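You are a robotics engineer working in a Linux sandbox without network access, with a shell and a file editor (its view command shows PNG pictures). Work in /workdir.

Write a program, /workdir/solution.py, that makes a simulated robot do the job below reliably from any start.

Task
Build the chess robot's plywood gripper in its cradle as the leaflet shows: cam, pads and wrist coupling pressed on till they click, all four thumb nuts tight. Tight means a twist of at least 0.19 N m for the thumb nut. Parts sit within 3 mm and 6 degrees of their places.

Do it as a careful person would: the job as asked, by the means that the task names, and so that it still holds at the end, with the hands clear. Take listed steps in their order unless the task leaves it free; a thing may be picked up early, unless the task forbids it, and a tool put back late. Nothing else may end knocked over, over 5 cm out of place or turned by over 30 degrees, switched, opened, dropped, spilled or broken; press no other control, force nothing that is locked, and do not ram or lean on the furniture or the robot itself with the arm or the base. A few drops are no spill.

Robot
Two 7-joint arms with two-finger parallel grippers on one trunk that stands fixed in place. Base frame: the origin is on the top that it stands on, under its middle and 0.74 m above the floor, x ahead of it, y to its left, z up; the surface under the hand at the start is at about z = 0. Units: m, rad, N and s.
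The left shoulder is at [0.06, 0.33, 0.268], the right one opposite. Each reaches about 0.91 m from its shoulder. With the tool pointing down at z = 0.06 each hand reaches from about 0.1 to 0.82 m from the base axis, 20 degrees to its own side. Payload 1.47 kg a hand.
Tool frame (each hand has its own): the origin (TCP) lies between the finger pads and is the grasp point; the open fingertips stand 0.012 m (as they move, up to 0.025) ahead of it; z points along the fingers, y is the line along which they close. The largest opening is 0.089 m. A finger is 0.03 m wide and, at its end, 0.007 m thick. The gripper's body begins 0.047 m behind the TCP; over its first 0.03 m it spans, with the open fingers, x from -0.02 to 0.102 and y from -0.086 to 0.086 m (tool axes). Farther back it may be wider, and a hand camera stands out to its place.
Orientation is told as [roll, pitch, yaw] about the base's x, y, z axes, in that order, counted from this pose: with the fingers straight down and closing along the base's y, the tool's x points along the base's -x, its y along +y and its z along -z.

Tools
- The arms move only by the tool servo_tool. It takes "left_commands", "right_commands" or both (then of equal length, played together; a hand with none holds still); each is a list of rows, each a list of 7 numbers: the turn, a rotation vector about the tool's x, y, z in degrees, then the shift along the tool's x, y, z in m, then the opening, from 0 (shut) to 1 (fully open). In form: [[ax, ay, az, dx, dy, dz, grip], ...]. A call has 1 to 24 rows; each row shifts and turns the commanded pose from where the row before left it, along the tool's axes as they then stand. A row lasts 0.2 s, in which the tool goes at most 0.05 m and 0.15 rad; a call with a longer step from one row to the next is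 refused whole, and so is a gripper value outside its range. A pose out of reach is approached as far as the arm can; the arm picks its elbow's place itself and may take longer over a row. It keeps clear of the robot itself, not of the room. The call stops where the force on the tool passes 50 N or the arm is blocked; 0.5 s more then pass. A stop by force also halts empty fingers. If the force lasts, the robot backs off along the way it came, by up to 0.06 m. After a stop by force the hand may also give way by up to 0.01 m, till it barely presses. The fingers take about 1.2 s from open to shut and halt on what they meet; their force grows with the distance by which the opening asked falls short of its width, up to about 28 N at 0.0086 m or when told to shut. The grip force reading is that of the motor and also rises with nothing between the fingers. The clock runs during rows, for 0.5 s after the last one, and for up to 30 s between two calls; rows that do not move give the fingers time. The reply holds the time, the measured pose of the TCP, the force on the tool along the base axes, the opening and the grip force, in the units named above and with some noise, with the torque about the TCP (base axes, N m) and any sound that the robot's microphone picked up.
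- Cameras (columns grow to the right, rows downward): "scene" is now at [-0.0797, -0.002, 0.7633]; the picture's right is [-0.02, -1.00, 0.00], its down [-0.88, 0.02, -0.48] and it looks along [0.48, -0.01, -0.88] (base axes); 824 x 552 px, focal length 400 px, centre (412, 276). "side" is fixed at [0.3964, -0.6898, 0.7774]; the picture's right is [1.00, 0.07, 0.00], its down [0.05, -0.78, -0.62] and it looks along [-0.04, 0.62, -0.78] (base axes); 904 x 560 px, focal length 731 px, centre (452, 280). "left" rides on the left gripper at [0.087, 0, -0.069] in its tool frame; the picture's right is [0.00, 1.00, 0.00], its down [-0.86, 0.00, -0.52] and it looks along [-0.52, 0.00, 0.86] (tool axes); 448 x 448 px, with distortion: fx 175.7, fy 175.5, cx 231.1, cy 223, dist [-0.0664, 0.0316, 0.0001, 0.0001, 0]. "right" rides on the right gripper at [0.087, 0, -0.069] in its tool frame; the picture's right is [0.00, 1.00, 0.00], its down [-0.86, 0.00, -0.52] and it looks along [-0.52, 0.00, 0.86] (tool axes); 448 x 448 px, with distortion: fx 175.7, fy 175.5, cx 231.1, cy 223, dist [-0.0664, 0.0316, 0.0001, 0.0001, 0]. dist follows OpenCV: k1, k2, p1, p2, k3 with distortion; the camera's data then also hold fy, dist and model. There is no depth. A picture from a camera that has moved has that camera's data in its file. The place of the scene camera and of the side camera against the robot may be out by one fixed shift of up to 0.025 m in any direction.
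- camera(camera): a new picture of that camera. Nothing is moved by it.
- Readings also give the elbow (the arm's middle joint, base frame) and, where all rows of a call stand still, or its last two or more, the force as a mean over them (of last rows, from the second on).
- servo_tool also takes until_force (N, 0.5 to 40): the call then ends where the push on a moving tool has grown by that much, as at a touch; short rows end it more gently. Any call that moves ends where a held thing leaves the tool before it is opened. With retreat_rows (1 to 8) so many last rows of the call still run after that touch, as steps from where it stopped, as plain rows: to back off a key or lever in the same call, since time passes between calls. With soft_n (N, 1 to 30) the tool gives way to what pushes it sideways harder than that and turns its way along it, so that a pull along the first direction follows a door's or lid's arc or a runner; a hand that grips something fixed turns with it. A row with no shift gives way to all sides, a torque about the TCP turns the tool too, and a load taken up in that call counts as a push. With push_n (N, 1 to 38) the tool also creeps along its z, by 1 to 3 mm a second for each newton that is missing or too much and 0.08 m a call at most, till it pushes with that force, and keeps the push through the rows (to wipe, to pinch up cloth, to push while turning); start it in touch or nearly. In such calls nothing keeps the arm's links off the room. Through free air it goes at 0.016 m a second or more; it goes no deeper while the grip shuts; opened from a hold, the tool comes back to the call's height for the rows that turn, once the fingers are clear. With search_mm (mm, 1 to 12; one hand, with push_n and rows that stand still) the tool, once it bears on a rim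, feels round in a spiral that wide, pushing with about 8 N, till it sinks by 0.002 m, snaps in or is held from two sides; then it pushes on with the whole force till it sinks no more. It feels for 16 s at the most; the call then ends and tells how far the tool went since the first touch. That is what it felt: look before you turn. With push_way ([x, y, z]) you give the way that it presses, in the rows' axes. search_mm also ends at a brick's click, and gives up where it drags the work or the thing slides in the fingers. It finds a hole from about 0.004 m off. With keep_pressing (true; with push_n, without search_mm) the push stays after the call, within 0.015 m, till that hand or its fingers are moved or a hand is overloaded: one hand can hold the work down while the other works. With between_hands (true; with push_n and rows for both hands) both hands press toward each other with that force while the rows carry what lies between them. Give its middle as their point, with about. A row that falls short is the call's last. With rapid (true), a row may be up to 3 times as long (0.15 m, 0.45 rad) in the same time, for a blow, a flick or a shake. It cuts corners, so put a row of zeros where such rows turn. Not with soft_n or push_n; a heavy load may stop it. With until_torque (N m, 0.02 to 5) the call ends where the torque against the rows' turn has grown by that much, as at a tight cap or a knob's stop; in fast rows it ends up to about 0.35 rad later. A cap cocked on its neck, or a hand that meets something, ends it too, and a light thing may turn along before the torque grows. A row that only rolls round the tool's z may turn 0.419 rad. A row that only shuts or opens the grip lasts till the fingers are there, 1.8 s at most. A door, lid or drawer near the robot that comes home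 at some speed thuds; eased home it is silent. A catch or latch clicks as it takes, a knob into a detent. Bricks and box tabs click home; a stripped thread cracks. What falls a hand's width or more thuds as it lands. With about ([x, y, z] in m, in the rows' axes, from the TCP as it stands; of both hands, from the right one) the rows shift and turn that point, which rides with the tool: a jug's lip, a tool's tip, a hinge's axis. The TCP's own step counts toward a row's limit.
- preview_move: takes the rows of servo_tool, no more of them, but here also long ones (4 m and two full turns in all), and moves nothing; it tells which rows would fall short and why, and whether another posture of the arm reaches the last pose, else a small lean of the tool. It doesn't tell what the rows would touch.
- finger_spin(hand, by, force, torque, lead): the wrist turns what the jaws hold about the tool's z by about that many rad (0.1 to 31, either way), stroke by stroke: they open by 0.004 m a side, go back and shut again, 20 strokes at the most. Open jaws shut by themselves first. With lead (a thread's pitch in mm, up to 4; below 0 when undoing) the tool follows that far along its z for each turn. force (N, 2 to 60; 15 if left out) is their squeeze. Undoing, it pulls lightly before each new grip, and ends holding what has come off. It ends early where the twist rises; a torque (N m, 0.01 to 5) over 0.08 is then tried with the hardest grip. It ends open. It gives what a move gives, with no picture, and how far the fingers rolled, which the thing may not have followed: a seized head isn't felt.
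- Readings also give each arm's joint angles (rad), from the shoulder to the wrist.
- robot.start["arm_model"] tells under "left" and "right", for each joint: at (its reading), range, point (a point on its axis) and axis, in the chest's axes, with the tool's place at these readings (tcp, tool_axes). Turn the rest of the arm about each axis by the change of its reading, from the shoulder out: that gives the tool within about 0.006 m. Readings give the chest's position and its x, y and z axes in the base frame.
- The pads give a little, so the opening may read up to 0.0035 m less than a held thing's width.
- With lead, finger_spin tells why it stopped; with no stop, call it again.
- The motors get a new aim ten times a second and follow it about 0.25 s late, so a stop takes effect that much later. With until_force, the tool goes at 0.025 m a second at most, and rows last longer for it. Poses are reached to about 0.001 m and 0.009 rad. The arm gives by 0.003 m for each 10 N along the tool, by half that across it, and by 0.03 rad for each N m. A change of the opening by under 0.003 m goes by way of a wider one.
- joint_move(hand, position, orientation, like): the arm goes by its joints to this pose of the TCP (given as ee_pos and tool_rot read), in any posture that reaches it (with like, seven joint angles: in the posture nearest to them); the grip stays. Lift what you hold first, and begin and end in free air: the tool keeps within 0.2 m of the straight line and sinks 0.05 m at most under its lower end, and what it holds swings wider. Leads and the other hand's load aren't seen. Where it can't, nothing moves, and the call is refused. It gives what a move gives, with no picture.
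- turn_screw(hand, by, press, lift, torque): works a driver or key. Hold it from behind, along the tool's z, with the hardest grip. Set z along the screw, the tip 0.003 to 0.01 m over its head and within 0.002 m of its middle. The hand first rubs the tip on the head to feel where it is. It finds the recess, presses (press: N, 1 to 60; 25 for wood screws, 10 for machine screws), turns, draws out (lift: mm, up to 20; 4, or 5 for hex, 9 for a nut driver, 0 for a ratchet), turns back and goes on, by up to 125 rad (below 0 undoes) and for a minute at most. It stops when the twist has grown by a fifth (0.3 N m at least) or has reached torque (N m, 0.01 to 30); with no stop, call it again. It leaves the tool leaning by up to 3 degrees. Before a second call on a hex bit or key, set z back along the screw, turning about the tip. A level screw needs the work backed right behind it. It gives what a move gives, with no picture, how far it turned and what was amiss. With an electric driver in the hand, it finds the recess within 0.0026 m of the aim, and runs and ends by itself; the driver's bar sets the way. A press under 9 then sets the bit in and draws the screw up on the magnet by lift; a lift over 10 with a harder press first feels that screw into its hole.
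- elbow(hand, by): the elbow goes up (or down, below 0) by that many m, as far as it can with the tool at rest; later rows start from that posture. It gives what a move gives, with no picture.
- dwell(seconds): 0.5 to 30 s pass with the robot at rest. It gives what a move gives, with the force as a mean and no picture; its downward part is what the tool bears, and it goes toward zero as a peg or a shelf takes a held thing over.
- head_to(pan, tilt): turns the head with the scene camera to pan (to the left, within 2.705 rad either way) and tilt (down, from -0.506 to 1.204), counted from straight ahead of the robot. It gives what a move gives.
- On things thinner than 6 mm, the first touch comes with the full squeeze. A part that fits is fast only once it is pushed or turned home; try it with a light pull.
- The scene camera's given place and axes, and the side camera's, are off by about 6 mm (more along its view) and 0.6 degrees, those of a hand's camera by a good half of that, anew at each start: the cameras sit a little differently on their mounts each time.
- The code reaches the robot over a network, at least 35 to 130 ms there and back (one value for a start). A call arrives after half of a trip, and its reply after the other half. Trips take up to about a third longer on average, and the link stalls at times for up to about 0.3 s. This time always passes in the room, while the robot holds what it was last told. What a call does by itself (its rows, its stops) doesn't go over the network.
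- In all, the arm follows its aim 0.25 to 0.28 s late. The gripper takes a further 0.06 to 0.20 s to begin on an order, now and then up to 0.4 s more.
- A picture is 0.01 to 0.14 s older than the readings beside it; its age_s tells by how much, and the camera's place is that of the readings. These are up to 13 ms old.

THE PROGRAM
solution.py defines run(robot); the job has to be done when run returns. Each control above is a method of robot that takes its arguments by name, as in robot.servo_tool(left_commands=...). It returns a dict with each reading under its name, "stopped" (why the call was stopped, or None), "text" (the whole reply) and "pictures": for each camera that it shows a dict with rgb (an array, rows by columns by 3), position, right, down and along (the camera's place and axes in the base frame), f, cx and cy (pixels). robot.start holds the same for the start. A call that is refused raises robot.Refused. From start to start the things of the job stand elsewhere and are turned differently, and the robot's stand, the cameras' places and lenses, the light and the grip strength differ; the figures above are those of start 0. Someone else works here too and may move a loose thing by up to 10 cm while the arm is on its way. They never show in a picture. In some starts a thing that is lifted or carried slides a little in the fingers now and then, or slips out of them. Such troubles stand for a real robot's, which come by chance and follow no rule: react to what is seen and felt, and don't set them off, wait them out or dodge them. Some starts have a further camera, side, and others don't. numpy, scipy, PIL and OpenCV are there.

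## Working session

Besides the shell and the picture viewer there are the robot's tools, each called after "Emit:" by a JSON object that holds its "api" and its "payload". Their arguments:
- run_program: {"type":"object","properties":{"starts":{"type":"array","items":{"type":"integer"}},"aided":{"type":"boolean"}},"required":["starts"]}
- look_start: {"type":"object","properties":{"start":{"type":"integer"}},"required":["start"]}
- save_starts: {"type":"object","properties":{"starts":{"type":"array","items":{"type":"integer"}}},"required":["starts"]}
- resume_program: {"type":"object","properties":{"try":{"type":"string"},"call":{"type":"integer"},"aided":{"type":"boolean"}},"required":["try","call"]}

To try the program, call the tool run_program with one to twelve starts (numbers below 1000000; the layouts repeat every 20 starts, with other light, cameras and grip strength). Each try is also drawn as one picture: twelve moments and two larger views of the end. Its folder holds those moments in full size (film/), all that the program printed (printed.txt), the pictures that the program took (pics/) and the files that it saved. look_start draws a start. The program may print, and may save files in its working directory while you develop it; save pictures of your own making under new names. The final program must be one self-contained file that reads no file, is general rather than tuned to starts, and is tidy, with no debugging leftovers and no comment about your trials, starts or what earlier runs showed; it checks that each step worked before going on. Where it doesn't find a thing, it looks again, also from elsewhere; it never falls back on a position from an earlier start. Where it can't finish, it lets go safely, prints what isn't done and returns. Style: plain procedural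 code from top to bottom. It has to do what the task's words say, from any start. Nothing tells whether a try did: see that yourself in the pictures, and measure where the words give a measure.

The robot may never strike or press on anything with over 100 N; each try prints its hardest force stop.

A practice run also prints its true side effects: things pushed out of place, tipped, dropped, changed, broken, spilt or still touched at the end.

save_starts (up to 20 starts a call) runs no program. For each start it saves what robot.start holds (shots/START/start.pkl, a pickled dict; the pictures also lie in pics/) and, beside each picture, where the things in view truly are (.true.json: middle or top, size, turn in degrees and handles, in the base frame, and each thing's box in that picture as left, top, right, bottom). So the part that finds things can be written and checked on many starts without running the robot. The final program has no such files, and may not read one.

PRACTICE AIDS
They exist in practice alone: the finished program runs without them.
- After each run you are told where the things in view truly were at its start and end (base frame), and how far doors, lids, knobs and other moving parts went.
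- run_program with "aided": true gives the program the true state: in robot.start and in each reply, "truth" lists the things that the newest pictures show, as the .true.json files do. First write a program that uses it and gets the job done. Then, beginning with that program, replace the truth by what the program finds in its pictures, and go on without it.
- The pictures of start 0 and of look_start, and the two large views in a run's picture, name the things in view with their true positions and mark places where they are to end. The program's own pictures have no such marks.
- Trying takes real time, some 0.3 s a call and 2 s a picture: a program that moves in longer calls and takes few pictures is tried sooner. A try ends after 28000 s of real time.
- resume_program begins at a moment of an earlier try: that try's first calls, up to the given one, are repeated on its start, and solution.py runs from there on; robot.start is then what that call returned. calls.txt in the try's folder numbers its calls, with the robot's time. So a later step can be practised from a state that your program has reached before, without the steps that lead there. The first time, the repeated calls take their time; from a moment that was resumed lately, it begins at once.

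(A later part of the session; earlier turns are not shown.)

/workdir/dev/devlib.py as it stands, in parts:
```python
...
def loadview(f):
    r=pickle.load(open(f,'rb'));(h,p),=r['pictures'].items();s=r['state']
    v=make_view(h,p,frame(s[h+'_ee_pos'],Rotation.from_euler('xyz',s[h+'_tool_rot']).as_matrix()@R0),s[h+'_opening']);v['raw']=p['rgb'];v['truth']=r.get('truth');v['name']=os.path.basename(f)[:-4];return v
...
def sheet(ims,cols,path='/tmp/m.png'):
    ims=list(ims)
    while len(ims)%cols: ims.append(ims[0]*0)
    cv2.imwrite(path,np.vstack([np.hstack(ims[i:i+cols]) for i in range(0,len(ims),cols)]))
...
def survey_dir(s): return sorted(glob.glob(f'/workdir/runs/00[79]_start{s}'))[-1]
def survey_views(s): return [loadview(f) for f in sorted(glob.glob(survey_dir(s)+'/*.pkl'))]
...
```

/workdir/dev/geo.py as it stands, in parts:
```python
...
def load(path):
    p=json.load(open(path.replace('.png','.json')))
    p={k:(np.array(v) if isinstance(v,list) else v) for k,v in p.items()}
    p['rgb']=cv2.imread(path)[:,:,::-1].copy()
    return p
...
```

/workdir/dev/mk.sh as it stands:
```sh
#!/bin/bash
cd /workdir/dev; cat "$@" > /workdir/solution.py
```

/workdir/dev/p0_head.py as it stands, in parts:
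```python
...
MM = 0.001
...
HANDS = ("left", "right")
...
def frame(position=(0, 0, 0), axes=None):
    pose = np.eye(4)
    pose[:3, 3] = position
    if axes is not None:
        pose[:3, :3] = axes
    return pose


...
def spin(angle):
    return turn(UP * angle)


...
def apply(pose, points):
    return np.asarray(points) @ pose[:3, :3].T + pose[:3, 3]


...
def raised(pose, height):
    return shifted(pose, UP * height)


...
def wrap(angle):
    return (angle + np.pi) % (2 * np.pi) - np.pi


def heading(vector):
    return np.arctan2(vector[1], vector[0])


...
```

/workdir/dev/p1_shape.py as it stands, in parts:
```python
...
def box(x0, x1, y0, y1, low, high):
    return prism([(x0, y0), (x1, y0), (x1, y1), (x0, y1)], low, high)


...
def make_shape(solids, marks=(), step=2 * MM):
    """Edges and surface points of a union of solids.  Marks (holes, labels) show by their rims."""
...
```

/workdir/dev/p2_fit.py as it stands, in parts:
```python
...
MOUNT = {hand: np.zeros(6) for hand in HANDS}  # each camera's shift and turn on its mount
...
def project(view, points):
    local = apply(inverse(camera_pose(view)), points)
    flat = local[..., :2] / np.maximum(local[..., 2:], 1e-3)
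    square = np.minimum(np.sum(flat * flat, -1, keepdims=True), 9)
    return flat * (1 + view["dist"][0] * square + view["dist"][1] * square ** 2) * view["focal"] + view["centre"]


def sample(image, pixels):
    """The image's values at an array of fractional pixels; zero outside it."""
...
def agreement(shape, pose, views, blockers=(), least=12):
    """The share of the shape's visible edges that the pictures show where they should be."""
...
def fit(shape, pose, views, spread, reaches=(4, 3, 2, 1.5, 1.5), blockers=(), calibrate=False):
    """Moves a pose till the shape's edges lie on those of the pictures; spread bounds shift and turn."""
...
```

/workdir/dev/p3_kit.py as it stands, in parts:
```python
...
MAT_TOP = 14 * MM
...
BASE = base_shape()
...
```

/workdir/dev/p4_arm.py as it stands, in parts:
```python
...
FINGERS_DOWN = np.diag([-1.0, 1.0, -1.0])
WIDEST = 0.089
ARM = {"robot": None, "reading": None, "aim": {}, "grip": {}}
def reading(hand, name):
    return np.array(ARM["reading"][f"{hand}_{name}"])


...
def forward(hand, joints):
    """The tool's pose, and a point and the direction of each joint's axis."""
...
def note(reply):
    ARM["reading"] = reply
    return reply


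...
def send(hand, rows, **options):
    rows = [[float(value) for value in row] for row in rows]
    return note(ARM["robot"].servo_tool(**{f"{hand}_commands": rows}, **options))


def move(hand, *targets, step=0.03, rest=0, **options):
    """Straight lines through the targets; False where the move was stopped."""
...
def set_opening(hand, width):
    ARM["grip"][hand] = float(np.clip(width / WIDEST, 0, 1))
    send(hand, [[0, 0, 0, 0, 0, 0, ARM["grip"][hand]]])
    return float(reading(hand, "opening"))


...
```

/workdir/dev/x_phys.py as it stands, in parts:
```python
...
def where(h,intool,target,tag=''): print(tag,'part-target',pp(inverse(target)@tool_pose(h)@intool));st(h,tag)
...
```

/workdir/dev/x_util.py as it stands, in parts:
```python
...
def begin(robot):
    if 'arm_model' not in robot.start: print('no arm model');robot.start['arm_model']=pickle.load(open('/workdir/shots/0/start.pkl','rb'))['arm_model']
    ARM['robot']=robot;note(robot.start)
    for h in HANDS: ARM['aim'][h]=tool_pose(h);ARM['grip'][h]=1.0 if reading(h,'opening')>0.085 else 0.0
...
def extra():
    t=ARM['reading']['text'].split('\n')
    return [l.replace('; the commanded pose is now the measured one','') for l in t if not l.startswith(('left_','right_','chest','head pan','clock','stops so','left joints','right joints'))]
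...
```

Emit:
{"api": "resume_program", "payload": {"try": "016_start0", "call": 274, "aided": true}}

```text
start 0: the program ran to its end; ended at 581 s after 66 calls; force stops 0; side effects: none; picture: runs/020_start0/film.png
truly, at the start (base frame, m): servo motor middle [0.177, 0.181, 0.017], turned -5.0 degrees; pivot bush middle [0.325, 0.248, 0.033], turned 126.0 degrees; plywood finger middle [0.289, 0.14, 0.026], turned 160.0 degrees; collar middle [0.253, -0.046, 0.019], turned -85.0 degrees; pivot bush middle [0.455, 0.165, 0.033], turned -146.0 degrees; plywood finger middle [0.243, 0.318, 0.026], turned -174.0 degrees; collar middle [0.379, 0.325, 0.019], turned 1.0 degrees; spacer middle [0.516, -0.103, 0.039], turned 42.0 degrees; spacer middle [0.196, -0.26, 0.006], turned -96.0 degrees; spacer middle [0.334, -0.295, 0.039], turned 91.0 degrees; spacer middle [0.204, -0.084, 0.025], turned -119.0 degrees; cover plate middle [0.416, -0.181, 0.026], turned -179.0 degrees; oval cam middle [0.39, 0.254, 0.02], turned -80.0 degrees; grip pad middle [0.448, 0.072, 0.021], turned -114.0 degrees; grip pad middle [0.321, -0.117, 0.021], turned 136.0 degrees; thumb nut middle [0.474, -0.379, 0.021], turned -131.0 degrees
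truly, at the end (base frame, m): servo motor middle [0.452, -0.023, 0.04], turned -90.0 degrees; pivot bush middle [0.402, -0.047, 0.042], turned 123.0 degrees; plywood finger middle [0.376, 0.004, 0.061], turned -94.0 degrees; plywood finger middle [0.377, -0.049, 0.061], turned -90.0 degrees; spacer middle [0.467, 0.022, 0.048], turned -50.0 degrees; spacer middle [0.196, -0.26, 0.006], turned -96.0 degrees; spacer middle [0.376, 0.022, 0.048], turned 107.0 degrees; spacer middle [0.467, -0.068, 0.047], turned -139.0 degrees; cover plate middle [0.422, -0.023, 0.083], turned -180.0 degrees; grip pad middle [0.299, -0.018, 0.056], turned -75.0 degrees; grip pad middle [0.304, -0.047, 0.068], turned -57.0 degrees; thumb nut middle [0.467, -0.068, 0.084], turned 149.0 degrees; thumb nut middle [0.17, -0.022, 0.007], turned -67.0 degrees; thumb nut middle [0.167, -0.149, 0.007], turned -114.0 degrees; thumb nut middle [0.503, -0.298, 0.021], turned 22.0 degrees; wrist coupling middle [0.164, -0.197, 0.009], turned 167.0 degrees
stroke 446.4 [ 0.4647 -0.0701  0.1087] 2.71 -0.03 [2.  1.4 1.9] 7.8 [(0.09, -91.0)] []
stroke 454.9 [ 0.4653 -0.0696  0.1074] 2.747 0.02 [-0.9  2.4  1.5] 7.1 [(0.089, -46.0)] []
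stroke 463.1 [ 0.4654 -0.0692  0.1062] 2.754 0.01 [ 0.7  3.1 -0.7] 6.6 [(0.088, 9.0)] []
stroke 471.6 [ 0.4649 -0.0698  0.1047] 2.749 -0.01 [2.4 1.1 1.5] 7.2 [(0.087, 56.0)] []
stroke 480.2 [ 0.4649 -0.07    0.1033] 2.752 -0.06 [ 1.8  2.9 -0.4] 6.0 [(0.086, 101.0)] []
stroke 489.2 [ 0.465  -0.0699  0.1032] 2.754 0.05 [1.  1.3 4.4] 7.6 [(0.085, 148.0)] []
167.461163520813
148.92278385162354 530.4 the twist at the wrist rose to the torque asked for
spin 530.4 [ 0.4655 -0.0692  0.103 ] 1.805 0.02 [ 0.2  0.  -0.2] 0.0 [(0.084, 162.0)] ['fingers rolled: 4.887', 'strokes: 5', 'stopped: the twist at the wrist rose to the torque asked for']
grip 531.8 [ 0.4656 -0.0694  0.103 ] 1.803 0.01 [0.1 0.3 0.2] 28.0 [(0.084, 162.0)] []
turn 533.2 [ 0.4654 -0.0694  0.103 ] 1.834 0.18 [-0.9 -0.1  0.8] 27.7 [(0.084, 161.0)] []
turn 534.6 [ 0.4653 -0.0695  0.103 ] 1.866 0.12 [-0.7  0.1 -0.5] 28.1 [(0.084, 159.0)] []
turn 536.0 [ 0.4653 -0.0695  0.103 ] 1.897 0.1 [-0.2  0.5  0.4] 27.7 [(0.084, 157.0)] []
turn 537.4 [ 0.4653 -0.0694  0.1031] 1.932 0.27 [0.4 0.  0.5] 27.6 [(0.084, 155.0)] []
turn 538.9 [ 0.4653 -0.0693  0.103 ] 1.967 0.11 [ 1.   0.2 -0.9] 27.9 [(0.084, 154.0)] []
turn 540.3 [ 0.4653 -0.0693  0.103 ] 2.002 0.17 [0.2 0.1 0.8] 28.2 [(0.084, 152.0)] []
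turn 541.7 [ 0.4653 -0.0693  0.103 ] 2.033 0.2 [0.2 0.8 0. ] 27.7 [(0.084, 150.0)] []
turn 543.1 [ 0.4654 -0.0693  0.1029] 2.066 0.18 [-0.2 -1.   2.1] 28.1 [(0.084, 148.0)] []
right [ 0.4825 -0.1994  0.4908] [ 0.29  -0.3    0.005  1.702  0.007  1.398 -0.003]
right [ 0.2123 -0.2992  0.7953] [-0.864 -0.819 -0.176  1.33   0.953  1.857 -0.55 ]
refused it found no way there; nothing moved [ 0.167 -0.228  0.15 ]
coupling seen [ 167.25 -228.49   -0.     -0.     -0.     -0.09] 0.7846042670207553
closed t 567.7 F [-0.6 -0.3 10.3] M [0.02 0.13 0.03] op 0.0174 gf 23.9 []
coupling gripped [ 167.31 -228.56   -0.     -0.     -0.     -0.09] 0.06601298854165667
in tool [ -29.45   24.52   35.72 -179.37   -0.29    0.45]
hover [ 0.93  0.14 25.41 -0.1  -0.06  0.11] refit [ 0.95  0.11 25.41 -0.1  -0.06  0.11] 0.03257538456336464
above [ 1.13  0.08 19.89 -0.04 -0.06  0.11]
touched part-target [ 0.33  0.17 -2.11 -0.04 -0.06  0.11]
touched t 576.8 F [-0.2 -0.3 -0.4] M [0.   0.01 0.02] op 0.0 gf 21.1 []
left [ 0.24  0.48 -2.46 -0.17  0.08  0.01] 0.2447817913549649
```

```bash
cd /workdir/dev
cat > e7.py <<'E'
def run(robot):
    begin(robot);h='right';ARM['grip'][h]=0.0
    def z(tag):
        r=ARM['reading'];print(tag,r['clock'],reading(h,'joint angles')[6],reading(h,'moment')[2],reading(h,'contact_force')[2],[(t['centre'][2],t['yaw']) for t in r['truth'] if 'nut' in t['name'] and t['centre'][2]>0.05],[e[:70] for e in extra()])
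    wide,light=0.034/WIDEST,0.0225/WIDEST
    set_opening(h,0.034);move(h,raised(ARM['aim'][h],-0.0105));robot.camera(camera=h)
    def back():
        back=-2.75-reading(h,'joint angles')[6];n=int(abs(back)/0.41)+1
        send(h,[[0,0,0,0,0,0,wide]]+[[0,0,np.degrees(back/n),0,0,0,wide]]*n)
    for k in range(6):
        back()
        send(h,[[0]*6+[light]]+[[0,0,np.degrees(5.5/14),0,0,0.000875/14,light]]*14)
    z('down');back();set_opening(h,0)
    for k in range(22):
        send(h,[[0,0,5.0,0,0,0,0]]*3);m=reading(h,'moment')[2];note(robot.dwell(seconds=0.5));z('turn %.2f'%m)
    back();set_opening(h,0)
    for k in range(14):
        send(h,[[0,0,5.0,0,0,0,0]]*4);m=reading(h,'moment')[2];note(robot.dwell(seconds=0.5));z('turn %.2f'%m)
    set_opening(h,0.038)
    for k,(p,t) in enumerate(((-2.6,0.5),(2.6,0.5),(-1.4,0.4))):
        robot.head_to(pan=p,tilt=t);cv2.imwrite('back%d.png'%k,robot.camera(camera='scene')['pictures']['scene']['rgb'][:,:,::-1])
E
./mk.sh p0*.py p1*.py p2*.py p3*.py p4*.py x_util.py x_phys.py e7.py
```

```text
(no output)
```

Emit:
{"api": "resume_program", "payload": {"try": "016_start0", "call": 274, "aided": true}}

```text
start 0: the program ran to its end; ended at 593 s after 98 calls; force stops 0; side effects: none; picture: runs/021_start0/film.png
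truly, at the start (base frame, m): servo motor middle [0.177, 0.181, 0.017], turned -5.0 degrees; pivot bush middle [0.325, 0.248, 0.033], turned 126.0 degrees; plywood finger middle [0.289, 0.14, 0.026], turned 160.0 degrees; collar middle [0.253, -0.046, 0.019], turned -85.0 degrees; pivot bush middle [0.455, 0.165, 0.033], turned -146.0 degrees; plywood finger middle [0.243, 0.318, 0.026], turned -174.0 degrees; collar middle [0.379, 0.325, 0.019], turned 1.0 degrees; spacer middle [0.516, -0.103, 0.039], turned 42.0 degrees; spacer middle [0.196, -0.26, 0.006], turned -96.0 degrees; spacer middle [0.334, -0.295, 0.039], turned 91.0 degrees; spacer middle [0.204, -0.084, 0.025], turned -119.0 degrees; cover plate middle [0.416, -0.181, 0.026], turned -179.0 degrees; oval cam middle [0.39, 0.254, 0.02], turned -80.0 degrees; grip pad middle [0.448, 0.072, 0.021], turned -114.0 degrees; grip pad middle [0.321, -0.117, 0.021], turned 136.0 degrees; thumb nut middle [0.474, -0.379, 0.021], turned -131.0 degrees
truly, at the end (base frame, m): pivot bush middle [0.401, -0.048, 0.042], turned 122.0 degrees; plywood finger middle [0.376, 0.005, 0.061], turned -96.0 degrees; plywood finger middle [0.376, -0.049, 0.061], turned -92.0 degrees; spacer middle [0.196, -0.26, 0.006], turned -96.0 degrees; spacer middle [0.466, -0.069, 0.047], turned -139.0 degrees; cover plate middle [0.422, -0.023, 0.084], turned 179.0 degrees; grip pad middle [0.299, -0.018, 0.056], turned -75.0 degrees; grip pad middle [0.303, -0.045, 0.068], turned -58.0 degrees; thumb nut middle [0.465, -0.07, 0.084], turned 70.0 degrees; thumb nut middle [0.17, -0.022, 0.007], turned -67.0 degrees; thumb nut middle [0.167, -0.149, 0.007], turned -114.0 degrees; thumb nut middle [0.503, -0.298, 0.021], turned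 22.0 degrees; wrist coupling middle [0.165, -0.229, 0.009], turned 166.0 degrees; gripper back plate middle [0.421, -0.024, 0.054], turned -91.0 degrees; gripper kit board middle [0.371, -0.024, 0.024], turned -90.0 degrees; gripper leaflet middle [0.645, -0.046, 0.133], turned -89.0 degrees
down 485.9 2.754 -0.02 5.1 [(0.085, 133.0)] []
turn 0.13 493.9 -2.363 0.09 6.5 [(0.085, 118.0)] []
turn 0.11 496.1 -2.108 0.12 6.3 [(0.085, 103.0)] []
turn 0.13 498.3 -1.854 0.11 5.7 [(0.085, 88.0)] []
turn 0.17 500.5 -1.602 0.1 5.2 [(0.085, 73.0)] []
turn 0.15 502.7 -1.353 0.13 6.6 [(0.085, 59.0)] []
turn 0.07 504.9 -1.096 0.05 6.4 [(0.085, 43.0)] []
turn 0.10 507.1 -0.843 0.08 6.7 [(0.085, 29.0)] []
turn 0.12 509.3 -0.592 0.14 6.6 [(0.085, 14.0)] []
turn 0.11 511.5 -0.337 0.05 6.1 [(0.085, -1.0)] []
turn 0.17 513.8 -0.079 0.13 6.9 [(0.085, -16.0)] []
turn 0.21 516.0 0.178 0.1 6.6 [(0.085, -31.0)] []
turn 0.08 518.2 0.431 0.09 4.3 [(0.085, -46.0)] []
turn 0.16 520.5 0.686 0.11 6.7 [(0.085, -61.0)] []
turn 0.16 522.7 0.941 0.13 6.7 [(0.085, -76.0)] []
turn 0.09 524.9 1.199 0.09 4.1 [(0.085, -91.0)] []
turn 0.10 527.1 1.454 0.08 4.7 [(0.084, -106.0)] []
turn 0.12 529.3 1.707 0.09 5.7 [(0.084, -121.0)] []
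turn 0.13 531.5 1.967 0.08 3.4 [(0.084, -136.0)] []
turn 0.11 533.7 2.222 -0.02 5.2 [(0.084, -151.0)] []
turn 0.10 535.9 2.477 0.07 6.7 [(0.084, -165.0)] []
turn 0.08 538.1 2.731 0.13 6.1 [(0.084, -179.0)] []
turn 0.14 540.3 2.988 0.12 6.4 [(0.084, 173.0)] []
turn 0.20 549.0 -2.257 0.2 6.2 [(0.084, 156.0)] []
turn 0.19 551.4 -1.913 0.12 3.7 [(0.084, 138.0)] []
turn 0.24 553.8 -1.585 0.2 3.4 [(0.084, 122.0)] []
turn 0.25 556.2 -1.237 0.23 2.7 [(0.084, 113.0)] []
turn 0.33 558.7 -0.902 0.31 3.4 [(0.084, 107.0)] []
turn 0.25 561.1 -0.555 0.29 4.9 [(0.084, 94.0)] []
turn 0.27 563.5 -0.223 0.23 4.4 [(0.084, 94.0)] []
turn 0.30 565.9 0.115 0.3 4.9 [(0.084, 87.0)] []
turn 0.33 568.3 0.452 0.31 4.3 [(0.084, 86.0)] []
turn 0.23 570.7 0.805 0.23 6.1 [(0.084, 81.0)] []
turn 0.36 573.1 1.14 0.36 5.2 [(0.084, 78.0)] []
turn 0.26 575.6 1.48 0.2 5.1 [(0.084, 74.0)] []
turn 0.37 578.0 1.815 0.32 3.5 [(0.084, 71.0)] []
turn 0.17 580.5 2.168 0.17 4.4 [(0.084, 70.0)] []
```

```bash
cd /workdir/dev
python - <<'E'
import cv2,numpy as np
cv2.imwrite('/tmp/m.png',np.hstack([cv2.resize(cv2.imread(f'../runs/021_start0/back{k}.png'),None,fx=.6,fy=.6) for k in range(3)]))
E
```

```text
(no output)
```

View /tmp/m.png

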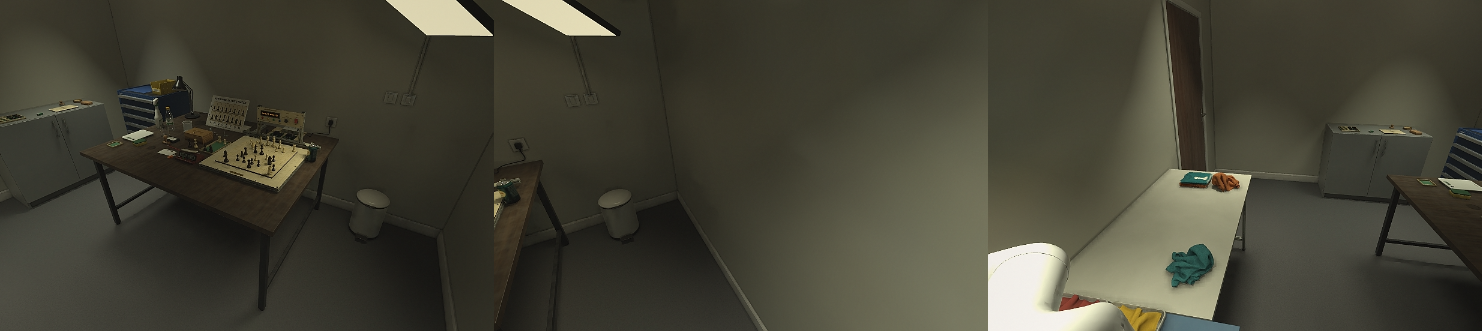

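```bash
cd /workdir/dev; cat > e8.py <<'E'
def jq(h,q):
    T=forward(h,np.array(q))[0]
    try: note(ARM['robot'].joint_move(hand=h,position=T[:3,3].tolist(),orientation=Rotation.from_matrix(T[:3,:3]@FINGERS_DOWN).as_euler('xyz').tolist(),like=q));ARM['aim'][h]=T
    except ARM['robot'].Refused as e: print(e)
    print(h,q,T[:3,3].round(2),(reading(h,'joint angles')-q).round(2),extra())
def run(robot):
    begin(robot)
    for h in HANDS:
        for q in ([0.2,-0.3,0,1.7,0,1.4,0],[0,-0.5,0,1.5,0,1.5,0],[0,-0.7,0,1.6,0,1.7,0],[0,-0.9,0,1.7,0,1.8,0],[0,-0.9,0,1.4,0,1.5,0],[0,-0.6,0,1.2,0,1.8,0],[0,-0.6,0,1.5,0,2.2,0]):
            jq(h,q)
E
./mk.sh p0*.py p1*.py p2*.py p3*.py p4*.py x_util.py x_phys.py e8.py
```

```text
(no output)
```

Emit:
{"api": "run_program", "payload": {"starts": [0], "aided": true}}

```text
start 0: the program ran to its end; ended at 23 s after 14 calls; force stops 0; side effects: none; picture: runs/022_start0/film.png
truly, at the start (base frame, m): servo motor middle [0.177, 0.181, 0.017], turned -5.0 degrees; pivot bush middle [0.325, 0.248, 0.033], turned 126.0 degrees; plywood finger middle [0.289, 0.14, 0.026], turned 160.0 degrees; collar middle [0.253, -0.046, 0.019], turned -85.0 degrees; pivot bush middle [0.455, 0.165, 0.033], turned -146.0 degrees; plywood finger middle [0.243, 0.318, 0.026], turned -174.0 degrees; collar middle [0.379, 0.325, 0.019], turned 1.0 degrees; spacer middle [0.516, -0.103, 0.039], turned 42.0 degrees; spacer middle [0.196, -0.26, 0.006], turned -96.0 degrees; spacer middle [0.334, -0.295, 0.039], turned 91.0 degrees; spacer middle [0.204, -0.084, 0.025], turned -119.0 degrees; cover plate middle [0.416, -0.181, 0.026], turned -179.0 degrees; oval cam middle [0.39, 0.254, 0.02], turned -80.0 degrees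; grip pad middle [0.448, 0.072, 0.021], turned -114.0 degrees; grip pad middle [0.321, -0.117, 0.021], turned 136.0 degrees; thumb nut middle [0.474, -0.379, 0.021], turned -131.0 degrees
truly, at the end (base frame, m): servo motor middle [0.177, 0.181, 0.017], turned -5.0 degrees; pivot bush middle [0.325, 0.248, 0.033], turned 126.0 degrees; plywood finger middle [0.289, 0.14, 0.026], turned 160.0 degrees; collar middle [0.253, -0.046, 0.019], turned -85.0 degrees; pivot bush middle [0.455, 0.165, 0.033], turned -146.0 degrees; plywood finger middle [0.243, 0.318, 0.026], turned -174.0 degrees; collar middle [0.379, 0.325, 0.019], turned 1.0 degrees; spacer middle [0.516, -0.103, 0.039], turned 42.0 degrees; spacer middle [0.196, -0.26, 0.006], turned -96.0 degrees; spacer middle [0.334, -0.295, 0.039], turned 91.0 degrees; spacer middle [0.204, -0.084, 0.025], turned -119.0 degrees; cover plate middle [0.416, -0.181, 0.026], turned -179.0 degrees; oval cam middle [0.39, 0.254, 0.02], turned -80.0 degrees; grip pad middle [0.448, 0.072, 0.021], turned -114.0 degrees; grip pad middle [0.321, -0.117, 0.021], turned 136.0 degrees; thumb nut middle [0.474, -0.379, 0.021], turned -131.0 degrees
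left [0.2, -0.3, 0, 1.7, 0, 1.4, 0] [0.49 0.24 0.49] [-0.01  0.    0.01  0.    0.   -0.   -0.  ] []
left [0, -0.5, 0, 1.5, 0, 1.5, 0] [0.42 0.33 0.65] [ 0. -0. -0. -0. -0.  0.  0.] []
left [0, -0.7, 0, 1.6, 0, 1.7, 0] [0.32 0.33 0.63] [ 0. -0. -0.  0. -0. -0.  0.] []
left [0, -0.9, 0, 1.7, 0, 1.8, 0] [0.25 0.33 0.61] [ 0.   -0.01  0.    0.01 -0.   -0.01  0.  ] []
left [0, -0.9, 0, 1.4, 0, 1.5, 0] [0.22 0.33 0.8 ] [ 0.  0.  0.  0. -0. -0.  0.] []
left [0, -0.6, 0, 1.2, 0, 1.8, 0] [0.29 0.33 0.74] [ 0. -0. -0.  0. -0. -0.  0.] []
left [0, -0.6, 0, 1.5, 0, 2.2, 0] [0.24 0.33 0.57] [ 0. -0.  0.  0. -0. -0.  0.] []
right [0.2, -0.3, 0, 1.7, 0, 1.4, 0] [ 0.49 -0.24  0.49] [-0.01  0.    0.   -0.    0.    0.    0.  ] []
right [0, -0.5, 0, 1.5, 0, 1.5, 0] [ 0.42 -0.33  0.65] [ 0.  0. -0.  0. -0. -0.  0.] []
right [0, -0.7, 0, 1.6, 0, 1.7, 0] [ 0.32 -0.33  0.63] [ 0.  0.  0.  0. -0. -0.  0.] []
right [0, -0.9, 0, 1.7, 0, 1.8, 0] [ 0.25 -0.33  0.61] [ 0.   -0.    0.    0.01 -0.   -0.    0.  ] []
right [0, -0.9, 0, 1.4, 0, 1.5, 0] [ 0.22 -0.33  0.8 ] [ 0. -0.  0.  0. -0. -0.  0.] []
right [0, -0.6, 0, 1.2, 0, 1.8, 0] [ 0.29 -0.33  0.74] [ 0.  0. -0. -0. -0.  0.  0.] []
right [0, -0.6, 0, 1.5, 0, 2.2, 0] [ 0.24 -0.33  0.57] [ 0. -0.  0.  0. -0. -0.  0.] []
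```

```bash
cd /workdir/dev; cat > t15.py <<'E'
from devlib import *
for s in (1,2,3,4,5,6,7,8,9,10,13):
    print(s,[round(pickle.load(open(f,'rb'))['state'][os.path.basename(f).split('_')[0]+'_joint angles'][2],2) for f in sorted(glob.glob(survey_dir(s)+'/*.pkl'))])
ims=[]
for n in 'left_s0 left_s2 left_s3 left_s4 right_s0 right_s2 right_s3 right_s5'.split():
    v=loadview(survey_dir(5)+'/'+n+'.pkl');ims.append(v['raw'][:340,:,::-1])
for n in 'right_c6 right_c7 right_c8 right_c9'.split():
    v=loadview(survey_dir(5)+'/'+n+'.pkl');ims.append(v['raw'][:340,:,::-1])
sheet(ims,4)
E
python t15.py
```

```text
1 [0.04, 0.03, -0.12, 0.26, -0.03, 0.31, 0.32, 0.07, 0.57, 0.01, 0.04, 0.02, 0.01, -0.02, -0.03, -0.01, -0.01, 0.2, 0.01]
2 [0.03, 0.04, -0.11, 0.25, -0.02, 0.31, 0.33, 0.04, 0.62, -0.01, 0.04, 0.04, -0.01, 0.03, -0.03, -0.02, -0.01, 0.2, 0.0]
3 [0.02, 0.07, 0.06, -0.09, 0.25, -0.03, 0.31, 0.33, 0.03, 0.62, -0.01, 0.05, 0.09, 0.01, -0.01, -0.03, -0.01, -0.02, 0.19, 0.0]
4 [0.02, 0.06, 0.07, -0.08, 0.26, -0.03, 0.31, 0.32, 0.04, 0.62, -0.02, 0.05, 0.04, -0.04, -0.02, -0.03, -0.02, -0.0, 0.07, 0.01]
5 [0.01, 0.06, 0.06, -0.1, 0.26, -0.03, 0.31, 0.33, 0.06, 0.57, -0.01, 0.07, 0.04, 0.02, -0.01, -0.03, -0.01, -0.02, 0.19, 0.01]
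6 [0.01, 0.04, 0.04, -0.11, 0.26, -0.03, 0.31, 0.33, 0.05, 0.63, -0.02, 0.05, 0.04, 0.01, -0.01, -0.04, -0.01, -0.01, 0.2, 0.01]
7 [0.01, 0.07, 0.08, -0.08, 0.26, -0.03, 0.31, 0.32, 0.08, 0.57, -0.01, 0.06, 0.04, 0.01, -0.01, -0.03, -0.01, -0.01, 0.21, 0.01]
8 [0.01, 0.08, 0.09, -0.07, 0.26, -0.02, 0.31, 0.33, 0.07, 0.63, -0.01, 0.06, 0.07, 0.0, -0.01, -0.03, -0.01, -0.01, 0.2, 0.01]
9 [0.01, 0.06, 0.07, -0.09, 0.26, -0.03, 0.31, 0.32, 0.07, 0.63, -0.01, 0.04, 0.02, 0.01, -0.02, -0.03, -0.01, -0.02, 0.19, 0.01]
10 [0.01, 0.05, 0.05, -0.1, 0.26, -0.03, 0.31, 0.33, 0.01, 0.62, -0.0, 0.05, 0.09, 0.0, 0.0, -0.04, -0.01, -0.02, 0.19, 0.01]
13 [0.02, 0.06, 0.06, -0.1, 0.26, -0.03, 0.32, 0.33, 0.07, 0.62, -0.02, 0.05, -0.03, 0.01, -0.0, -0.03, -0.01, -0.0, 0.04, 0.01]
```

View /tmp/m.png

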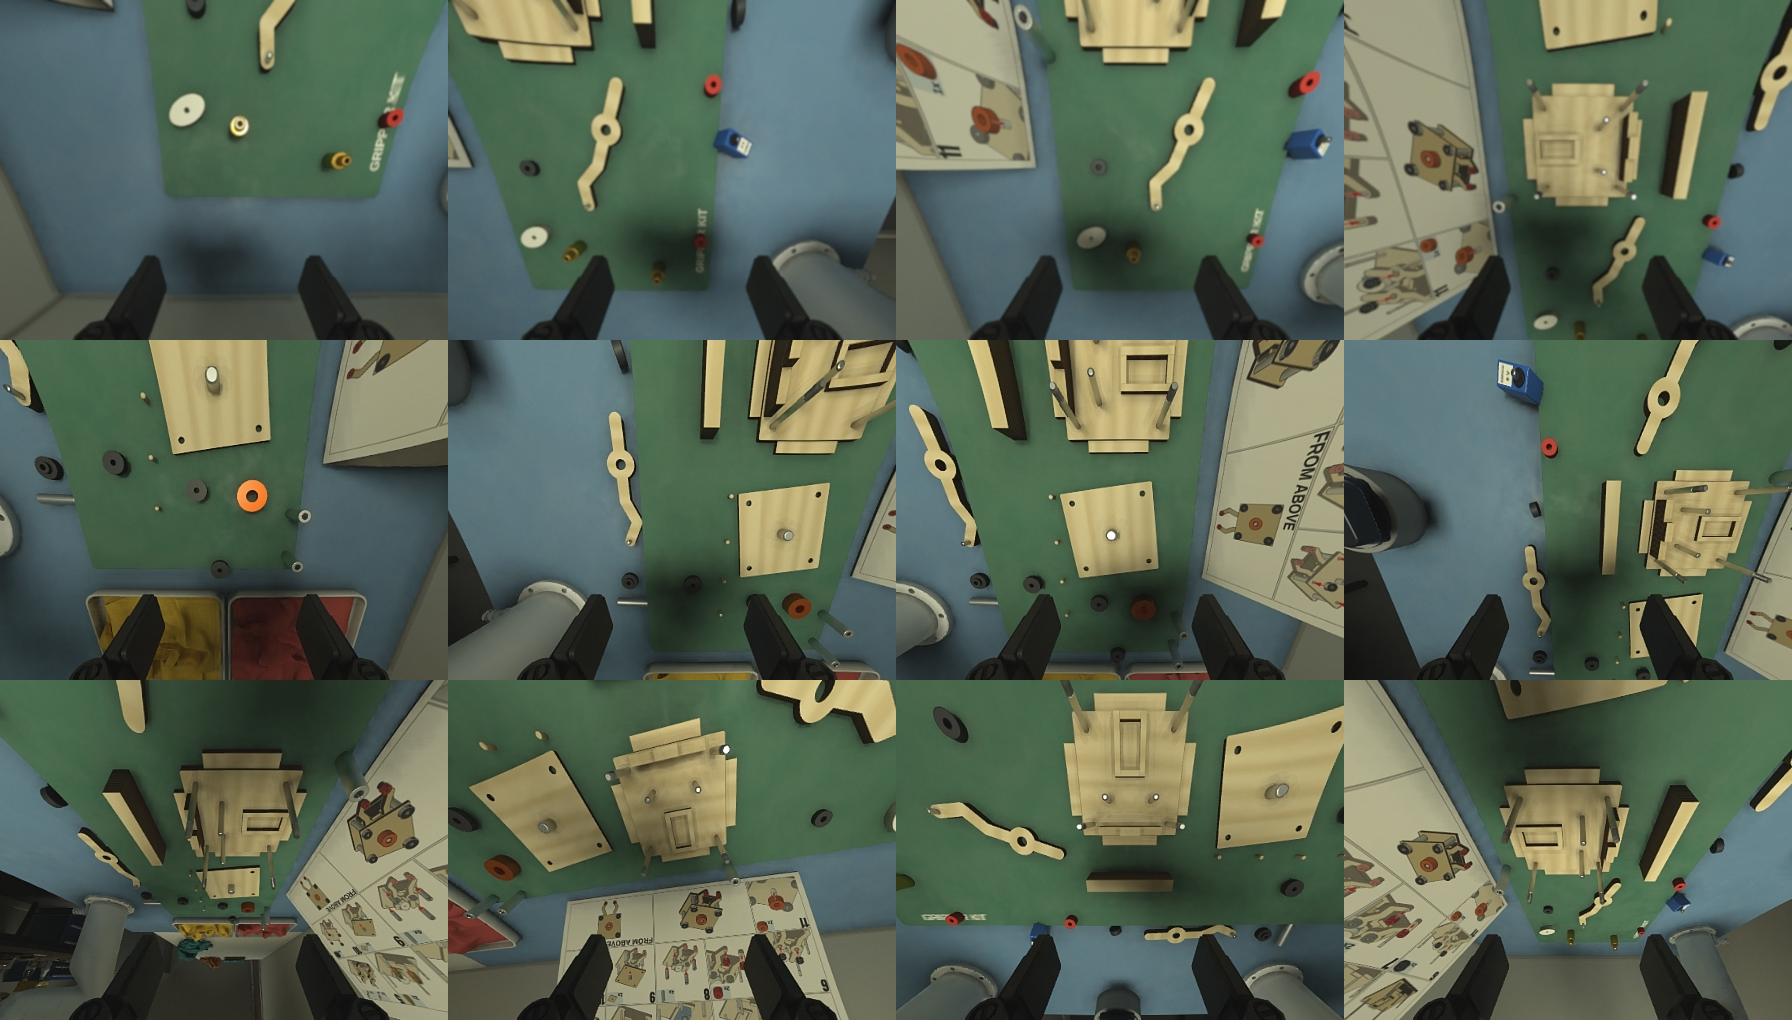

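```bash
cd /workdir/dev
cat > t16.py <<'E'
from devlib import *
def chroma(rgb):
    l=np.log(rgb+4);return np.stack([l[...,0]-l[...,1],l[...,2]-l[...,1]],-1)
ims=[]
g=np.stack(np.meshgrid(np.arange(.08,.68,.002),np.arange(-.55,.55,.002),[0.014],indexing='ij'),-1)[:,:,0]
for s in (1,2,3,4,5,6,7,8,9,10,13):
    V=survey_views(s);acc=[]
    for v in V:
        if '_s' not in v['name']: continue
        px=project(v,g);ok=(px[...,0]>4)&(px[...,0]<443)&(px[...,1]>4)&(px[...,1]<250)
        acc.append(np.where(ok[...,None],sample(v['rgb'],px),np.nan))
    m=np.nan_to_num(np.nanmedian(acc,0));c=chroma(m)
    green=((c[...,0]<-0.1)&(c[...,1]<-0.1)).astype(np.uint8)
    green=cv2.morphologyEx(green,cv2.MORPH_OPEN,np.ones((3,3)))
    lab,n=ndimage.label(green);big=lab==np.argmax(np.bincount(lab.ravel())[1:])+1
    r=cv2.minAreaRect((g[big][:,:2]*1000).astype(np.float32));print(s,np.round(r[0],1),np.round(r[1],1),round(r[2],2),np.median(c[big],0))
    ims.append(np.ascontiguousarray(m[::-1,::-1,::-1]).astype(np.uint8))
sheet(ims,3)
E
python t16.py 2>&1 | grep -v Warn
```

```text
  m=np.nan_to_num(np.nanmedian(acc,0));c=chroma(m)
1 [371. -26.] [764. 306.] 90.0 [-0.3217 -0.2725]
2 [371.5 -23. ] [298.7 758.5] 0.24 [-0.3214 -0.2778]
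3 [370. -25.] [304. 754.] 0.0 [-0.396  -0.1913]
4 [370. -24.] [764. 304.] 90.0 [-0.3129 -0.3029]
5 [373.5 -23. ] [314.7 756.9] 0.6 [-0.3417 -0.2902]
6 [372. -66.] [744. 300.] 90.0 [-0.3598 -0.2591]
7 [377.4 -22.5] [756.5 316.1] 89.73 [-0.3722 -0.2716]
8 [370. -25.] [758. 300.] 90.0 [-0.4357 -0.2053]
9 [370. -29.] [762. 304.] 90.0 [-0.3576 -0.2546]
10 [371.4 -26.7] [308.3 753. ] 0.45 [-0.3276 -0.2758]
13 [367. -21.] [750. 306.] 90.0 [-0.3958 -0.1914]
```

View /tmp/m.png

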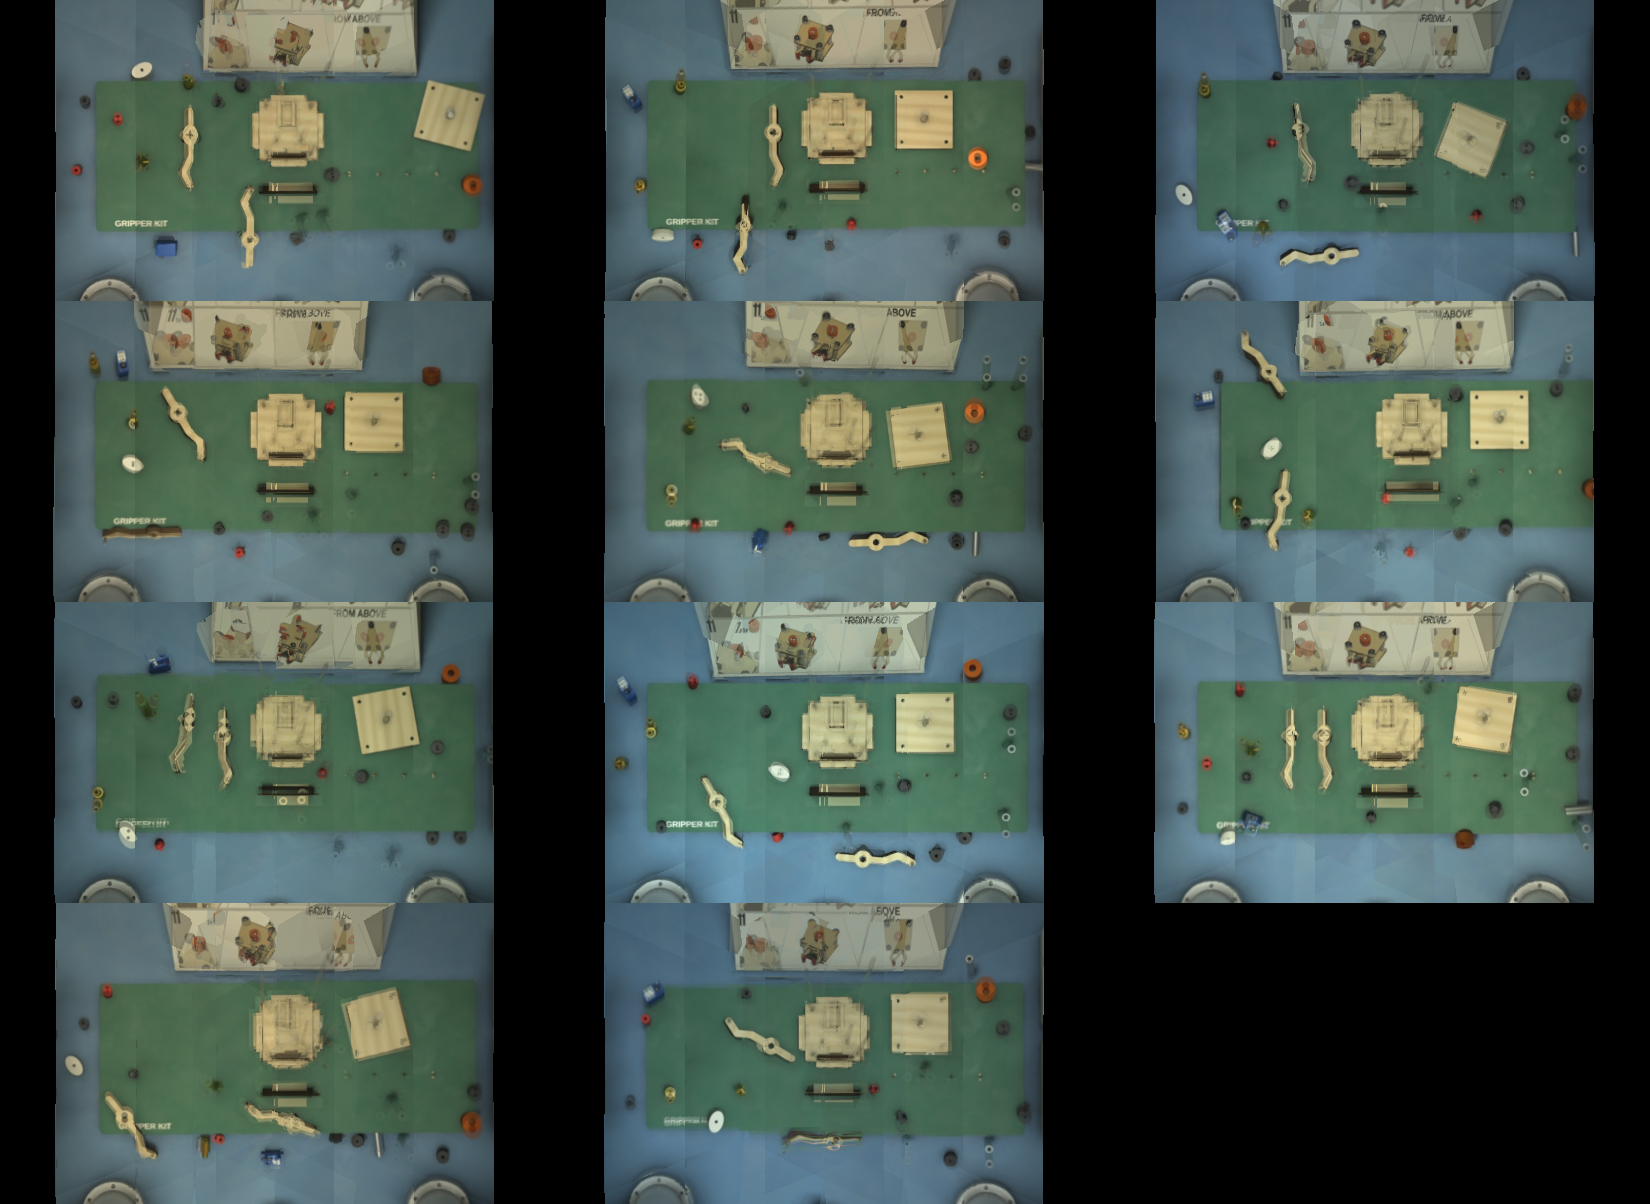

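```bash
cd /workdir/dev
cat > p5_room.py <<'E'
# ---------------------------------------------------------------- the room: mat, base plate, leaflet

ROOM = {"base": None, "colours": {}, "fixed": []}
MAT = make_shape([box(-200, 100, -380, 380, -14, 0)], step=12 * MM)


def chroma(rgb):
    logs = np.log(rgb + 4)
    return logs[..., ::2] - logs[..., 1:2]


def grid(low, high, step):
    return np.stack(np.meshgrid(*[np.arange(a, b + 1e-9, step) for a, b in zip(low, high)], indexing="ij"), -1)


def clear_pixels(view, pixels):
    """Which pixels lie in the picture and off the open fingers."""
    across, down = pixels[..., 0], pixels[..., 1]
    between = np.abs(across - view["centre"][0]) < 50
    return (across > 3) & (across < 444) & (down > 3) & (down < np.where(between, 350, 250))


def plan_chroma(views, points):
    """The middling chroma of points over the views; not a number where none shows them."""
    layers = []
    for view in views:
        pixels = project(view, points)
        layers.append(np.where(clear_pixels(view, pixels)[..., None], chroma(sample(view["rgb"], pixels)), np.nan))
    layers = np.sort(layers, axis=0)
    middle = np.sum(~np.isnan(layers), axis=0, keepdims=True) // 2
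    return np.take_along_axis(layers, middle, axis=0)[0]


def largest_patch(mask):
    labels, _ = ndimage.label(mask)
    return labels == np.argmax(np.bincount(labels.ravel(), mask.ravel()))


def find_base(views):
    """The base plate's pose from the green mat that carries its cradle, or None."""
    points = grid((0.08, -0.6, MAT_TOP), (0.7, 0.6, MAT_TOP), 3 * MM)[:, :, 0]
    colours = plan_chroma(views, points)
    green = largest_patch(ndimage.binary_opening(np.all(colours < -0.08, axis=2), iterations=2))
    middle, (long, short), angle = cv2.minAreaRect(points[green][:, :2].astype(np.float32))
    if abs(max(long, short) - 0.76) > 0.05 or abs(min(long, short) - 0.3) > 0.05:
        return None
    yaw = wrap(2 * np.radians(angle + (90 if long > short else 0))) / 2
    pose = frame([*middle, MAT_TOP], spin(yaw)) @ frame([50 * MM, 0, 0])
    return fit(MAT, pose, views, [10 * MM, 10 * MM, 1e-5, 1e-5, 1e-5, 0.02], (10, 8, 6, 4))


def calibrate(views, base):
    """Finds one camera's place on its mount, and the base plate's pose, from views all round the plate."""
    spread = [8 * MM, 8 * MM, 0.3 * MM, 1e-5, 1e-5, 0.02]
    base = fit(BASE, base, views, spread, (9, 8, 6, 5, 4, 3), calibrate=True)
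    return fit(BASE, base, views, spread, (3, 2, 1.5, 1.5), calibrate=True)
E
cat > t17.py <<'E'
from devlib import *
import time
out={}
for s in (1,2,3,4,5,6,7,8,9,10,13):
    V=survey_views(s);t=time.time()
    for h in HANDS: MOUNT[h][:]=0
    B=find_base([v for v in V if '_s' in v['name']]);r=[s,B[:2,3]*1000];Bs=[]
    for h in HANDS:
        W=[v for v in V if v['hand']==h and ('_c' in v['name'] or v['name'][-1] in '45')]
        b=calibrate(W,B);Bs.append(b);r+=[(b[:3,3]*1000).round(2),round(np.degrees(heading(b[:3,0])),2),round(agreement(BASE,b,W),2),(MOUNT[h]*1000).round(1)]
    m=fit(MAT,Bs[0],V,[3*MM,3*MM,MM,1e-5,1e-5,.01]);
    print(*r,((m-Bs[0])[:3,3]*1000).round(1),round(time.time()-t,1))
    out[s]=(frame((Bs[0][:3,3]+Bs[1][:3,3])/2,Bs[0][:3,:3]),{h:MOUNT[h].copy() for h in HANDS})
pickle.dump(out,open('calib.pkl','wb'))
E
python t17.py
```

```text
1 [418.875  -22.7635] [420.89 -24.86  14.5 ] -0.05 0.79 [-2.9 -1.5  0.2  0.2  0.4  3.2] [420.82 -24.43  14.34] 0.02 0.68 [ 1.8 -2.6 -5.8  5.3 -1.8  6.3] [-0.   0.5 -0.6] 2.3
2 [421.3969 -25.4151] [421.61 -25.39  14.47] 0.02 0.79 [-0.9 -0.4 -1.4 -4.7  0.9 -0.8] [421.33 -24.66  13.94] -0.03 0.76 [-2.9  3.3 -4.8  2.9 -0.7  2.4] [ 0.   0.4 -0.6] 2.2
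3 [418.4875 -25.1181] [420.48 -24.75  14.87] -0.01 0.77 [ 0.3  0.3  1.2 -2.6 -1.5 -4.2] [420.62 -24.16  14.04] 0.07 0.74 [ 4.1  0.3  4.7 -3.2 -4.5 -2. ] [-0.   0.8 -0.8] 2.3
4 [419.2918 -23.7077] [420.65 -22.58  14.83] -0.04 0.73 [ 2.6  0.1 -3.5  0.6  0.9 -0.7] [421.01 -23.1   13.69] -0.08 0.77 [ 1.6 -1.7  0.8  0.9  4.7 -0.4] [ 0.3  0.4 -1.2] 2.4
5 [420.5269 -22.9802] [421.09 -23.14  14.76] 0.06 0.66 [-2.   1.1  2.4  0.7  8.5 -0.6] [421.19 -23.62  14.38] 0.0 0.79 [ 1.   1.6  2.1 -2.4 -0.9  2. ] [ 0.1  0.  -0.8] 2.4
6 [423.3167 -73.3696] [421.05 -75.21  14.97] -0.04 0.76 [-0.2 -1.8 -4.5 -3.7  0.9 -0.6] [421.1  -74.39  14.14] 0.07 0.68 [-3.   1.4 -4.3  3.1 -5.   4.2] [ 0.2 -0.2 -0.8] 2.4
7 [422.2957 -22.4317] [422.16 -23.63  14.98] -0.04 0.79 [ 6.4 -0.9  9.5  0.7  0.5 -4.1] [421.84 -24.01  14.12] -0.07 0.72 [ 2.8  0.4 -3.2 -6.2 -2.1  0.1] [-0.   0.3 -0.9] 2.3
8 [419.8706 -25.4328] [420.26 -23.8   14.73] 0.02 0.78 [-1.   3.5 -0.1  8.   2.7  0.3] [420.62 -23.62  14.25] -0.02 0.79 [ 2.4 -2.6 -1.7  0.3 -3.4 -0.7] [ 0.2  0.2 -0.8] 2.3
9 [419.3964 -25.6642] [421.52 -23.4   14.89] 0.01 0.71 [-1.8  2.9  4.2  2.7  0.9  2.4] [421.41 -23.9   14.06] -0.0 0.78 [ 1.8 -0.3  3.1  3.1 -1.   4.3] [-0.2  0.2 -1.1] 2.1
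10 [420.9653 -29.1928] [420.05 -24.62  14.78] -0.01 0.75 [ 0.8  4.7  2.7 -1.6 -5.4  1.9] [420.46 -24.07  14.27] 0.08 0.7 [-3.3  0.6  4.6  1.5 -0.9  2.7] [ 0.1  0.4 -0.7] 2.3
13 [419.39   -22.8924] [421.09 -22.52  14.83] 0.05 0.69 [  2.2   1.9 -11.7  -3.3  -1.6  -0.4] [421.41 -23.12  13.84] -0.03 0.72 [-1.   4.6  7.3  3.2 10.2  5.3] [ 0.3  0.4 -1.1] 2.3
```

```bash
cd /workdir/dev; cat >> devlib.py <<'E'
def load_survey(s):
    B,M=pickle.load(open('/workdir/dev/calib.pkl','rb'))[s]
    for h in HANDS: MOUNT[h][:]=M[h]
    ROOM['base']=B
    return survey_views(s)
E
cat > t18.py <<'E'
from devlib import *
ims=[]
for s,n in ((2,'right_s0'),(4,'right_s1'),(8,'right_s1'),(13,'left_s1'),(7,'left_s0'),(3,'right_s3')):
    V=load_survey(s);v=[w for w in V if w['name']==n][0];B=ROOM['base']
    refs=[]
    for pts in (apply(B,grid((-.19,-.37,0),(.09,.37,0),.01).reshape(-1,3)),grid((.14,-.26,0),(.21,.26,0),.01).reshape(-1,3)):
        refs.append(np.nanmedian(plan_chroma([w for w in V if w['hand']==v['hand'] and '_s' in w['name']],pts),0))
    c=chroma(cv2.GaussianBlur(v['rgb'],(0,0),0.7));d=np.min([np.linalg.norm(c-r,axis=2)/np.linalg.norm(r) for r in refs],0)
    L=cv2.cvtColor(v['rgb'],cv2.COLOR_RGB2GRAY);med=cv2.medianBlur(L.astype(np.uint8),41)
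    e=np.abs(np.log((L+4)/(med+4.0)))
    print(refs)
    ims+=[v['raw'][:300,:,::-1],cv2.applyColorMap(np.clip(d*255,0,255).astype(np.uint8),cv2.COLORMAP_TURBO)[:300],cv2.applyColorMap(np.clip(e*2*255,0,255).astype(np.uint8),cv2.COLORMAP_TURBO)[:300]]
ims=[np.vstack(ims[i:i+3]) for i in range(0,18,3)]
sheet([cv2.resize(i,None,fx=.72,fy=.72,interpolation=cv2.INTER_AREA) for i in ims],6)
E
python t18.py
```

```text
[array([-0.2682, -0.2881], dtype=float32), array([-0.1731,  0.0656], dtype=float32)]
[array([-0.3055, -0.3154], dtype=float32), array([-0.2071,  0.0343], dtype=float32)]
[array([-0.4002, -0.2217], dtype=float32), array([-0.2963,  0.1264], dtype=float32)]
[array([-0.4083, -0.1751], dtype=float32), array([-0.3135,  0.1737], dtype=float32)]
[array([-0.3536, -0.2658], dtype=float32), array([-0.2569,  0.0849], dtype=float32)]
[array([-0.3763, -0.2071], dtype=float32), array([-0.2808,  0.148 ], dtype=float32)]
```

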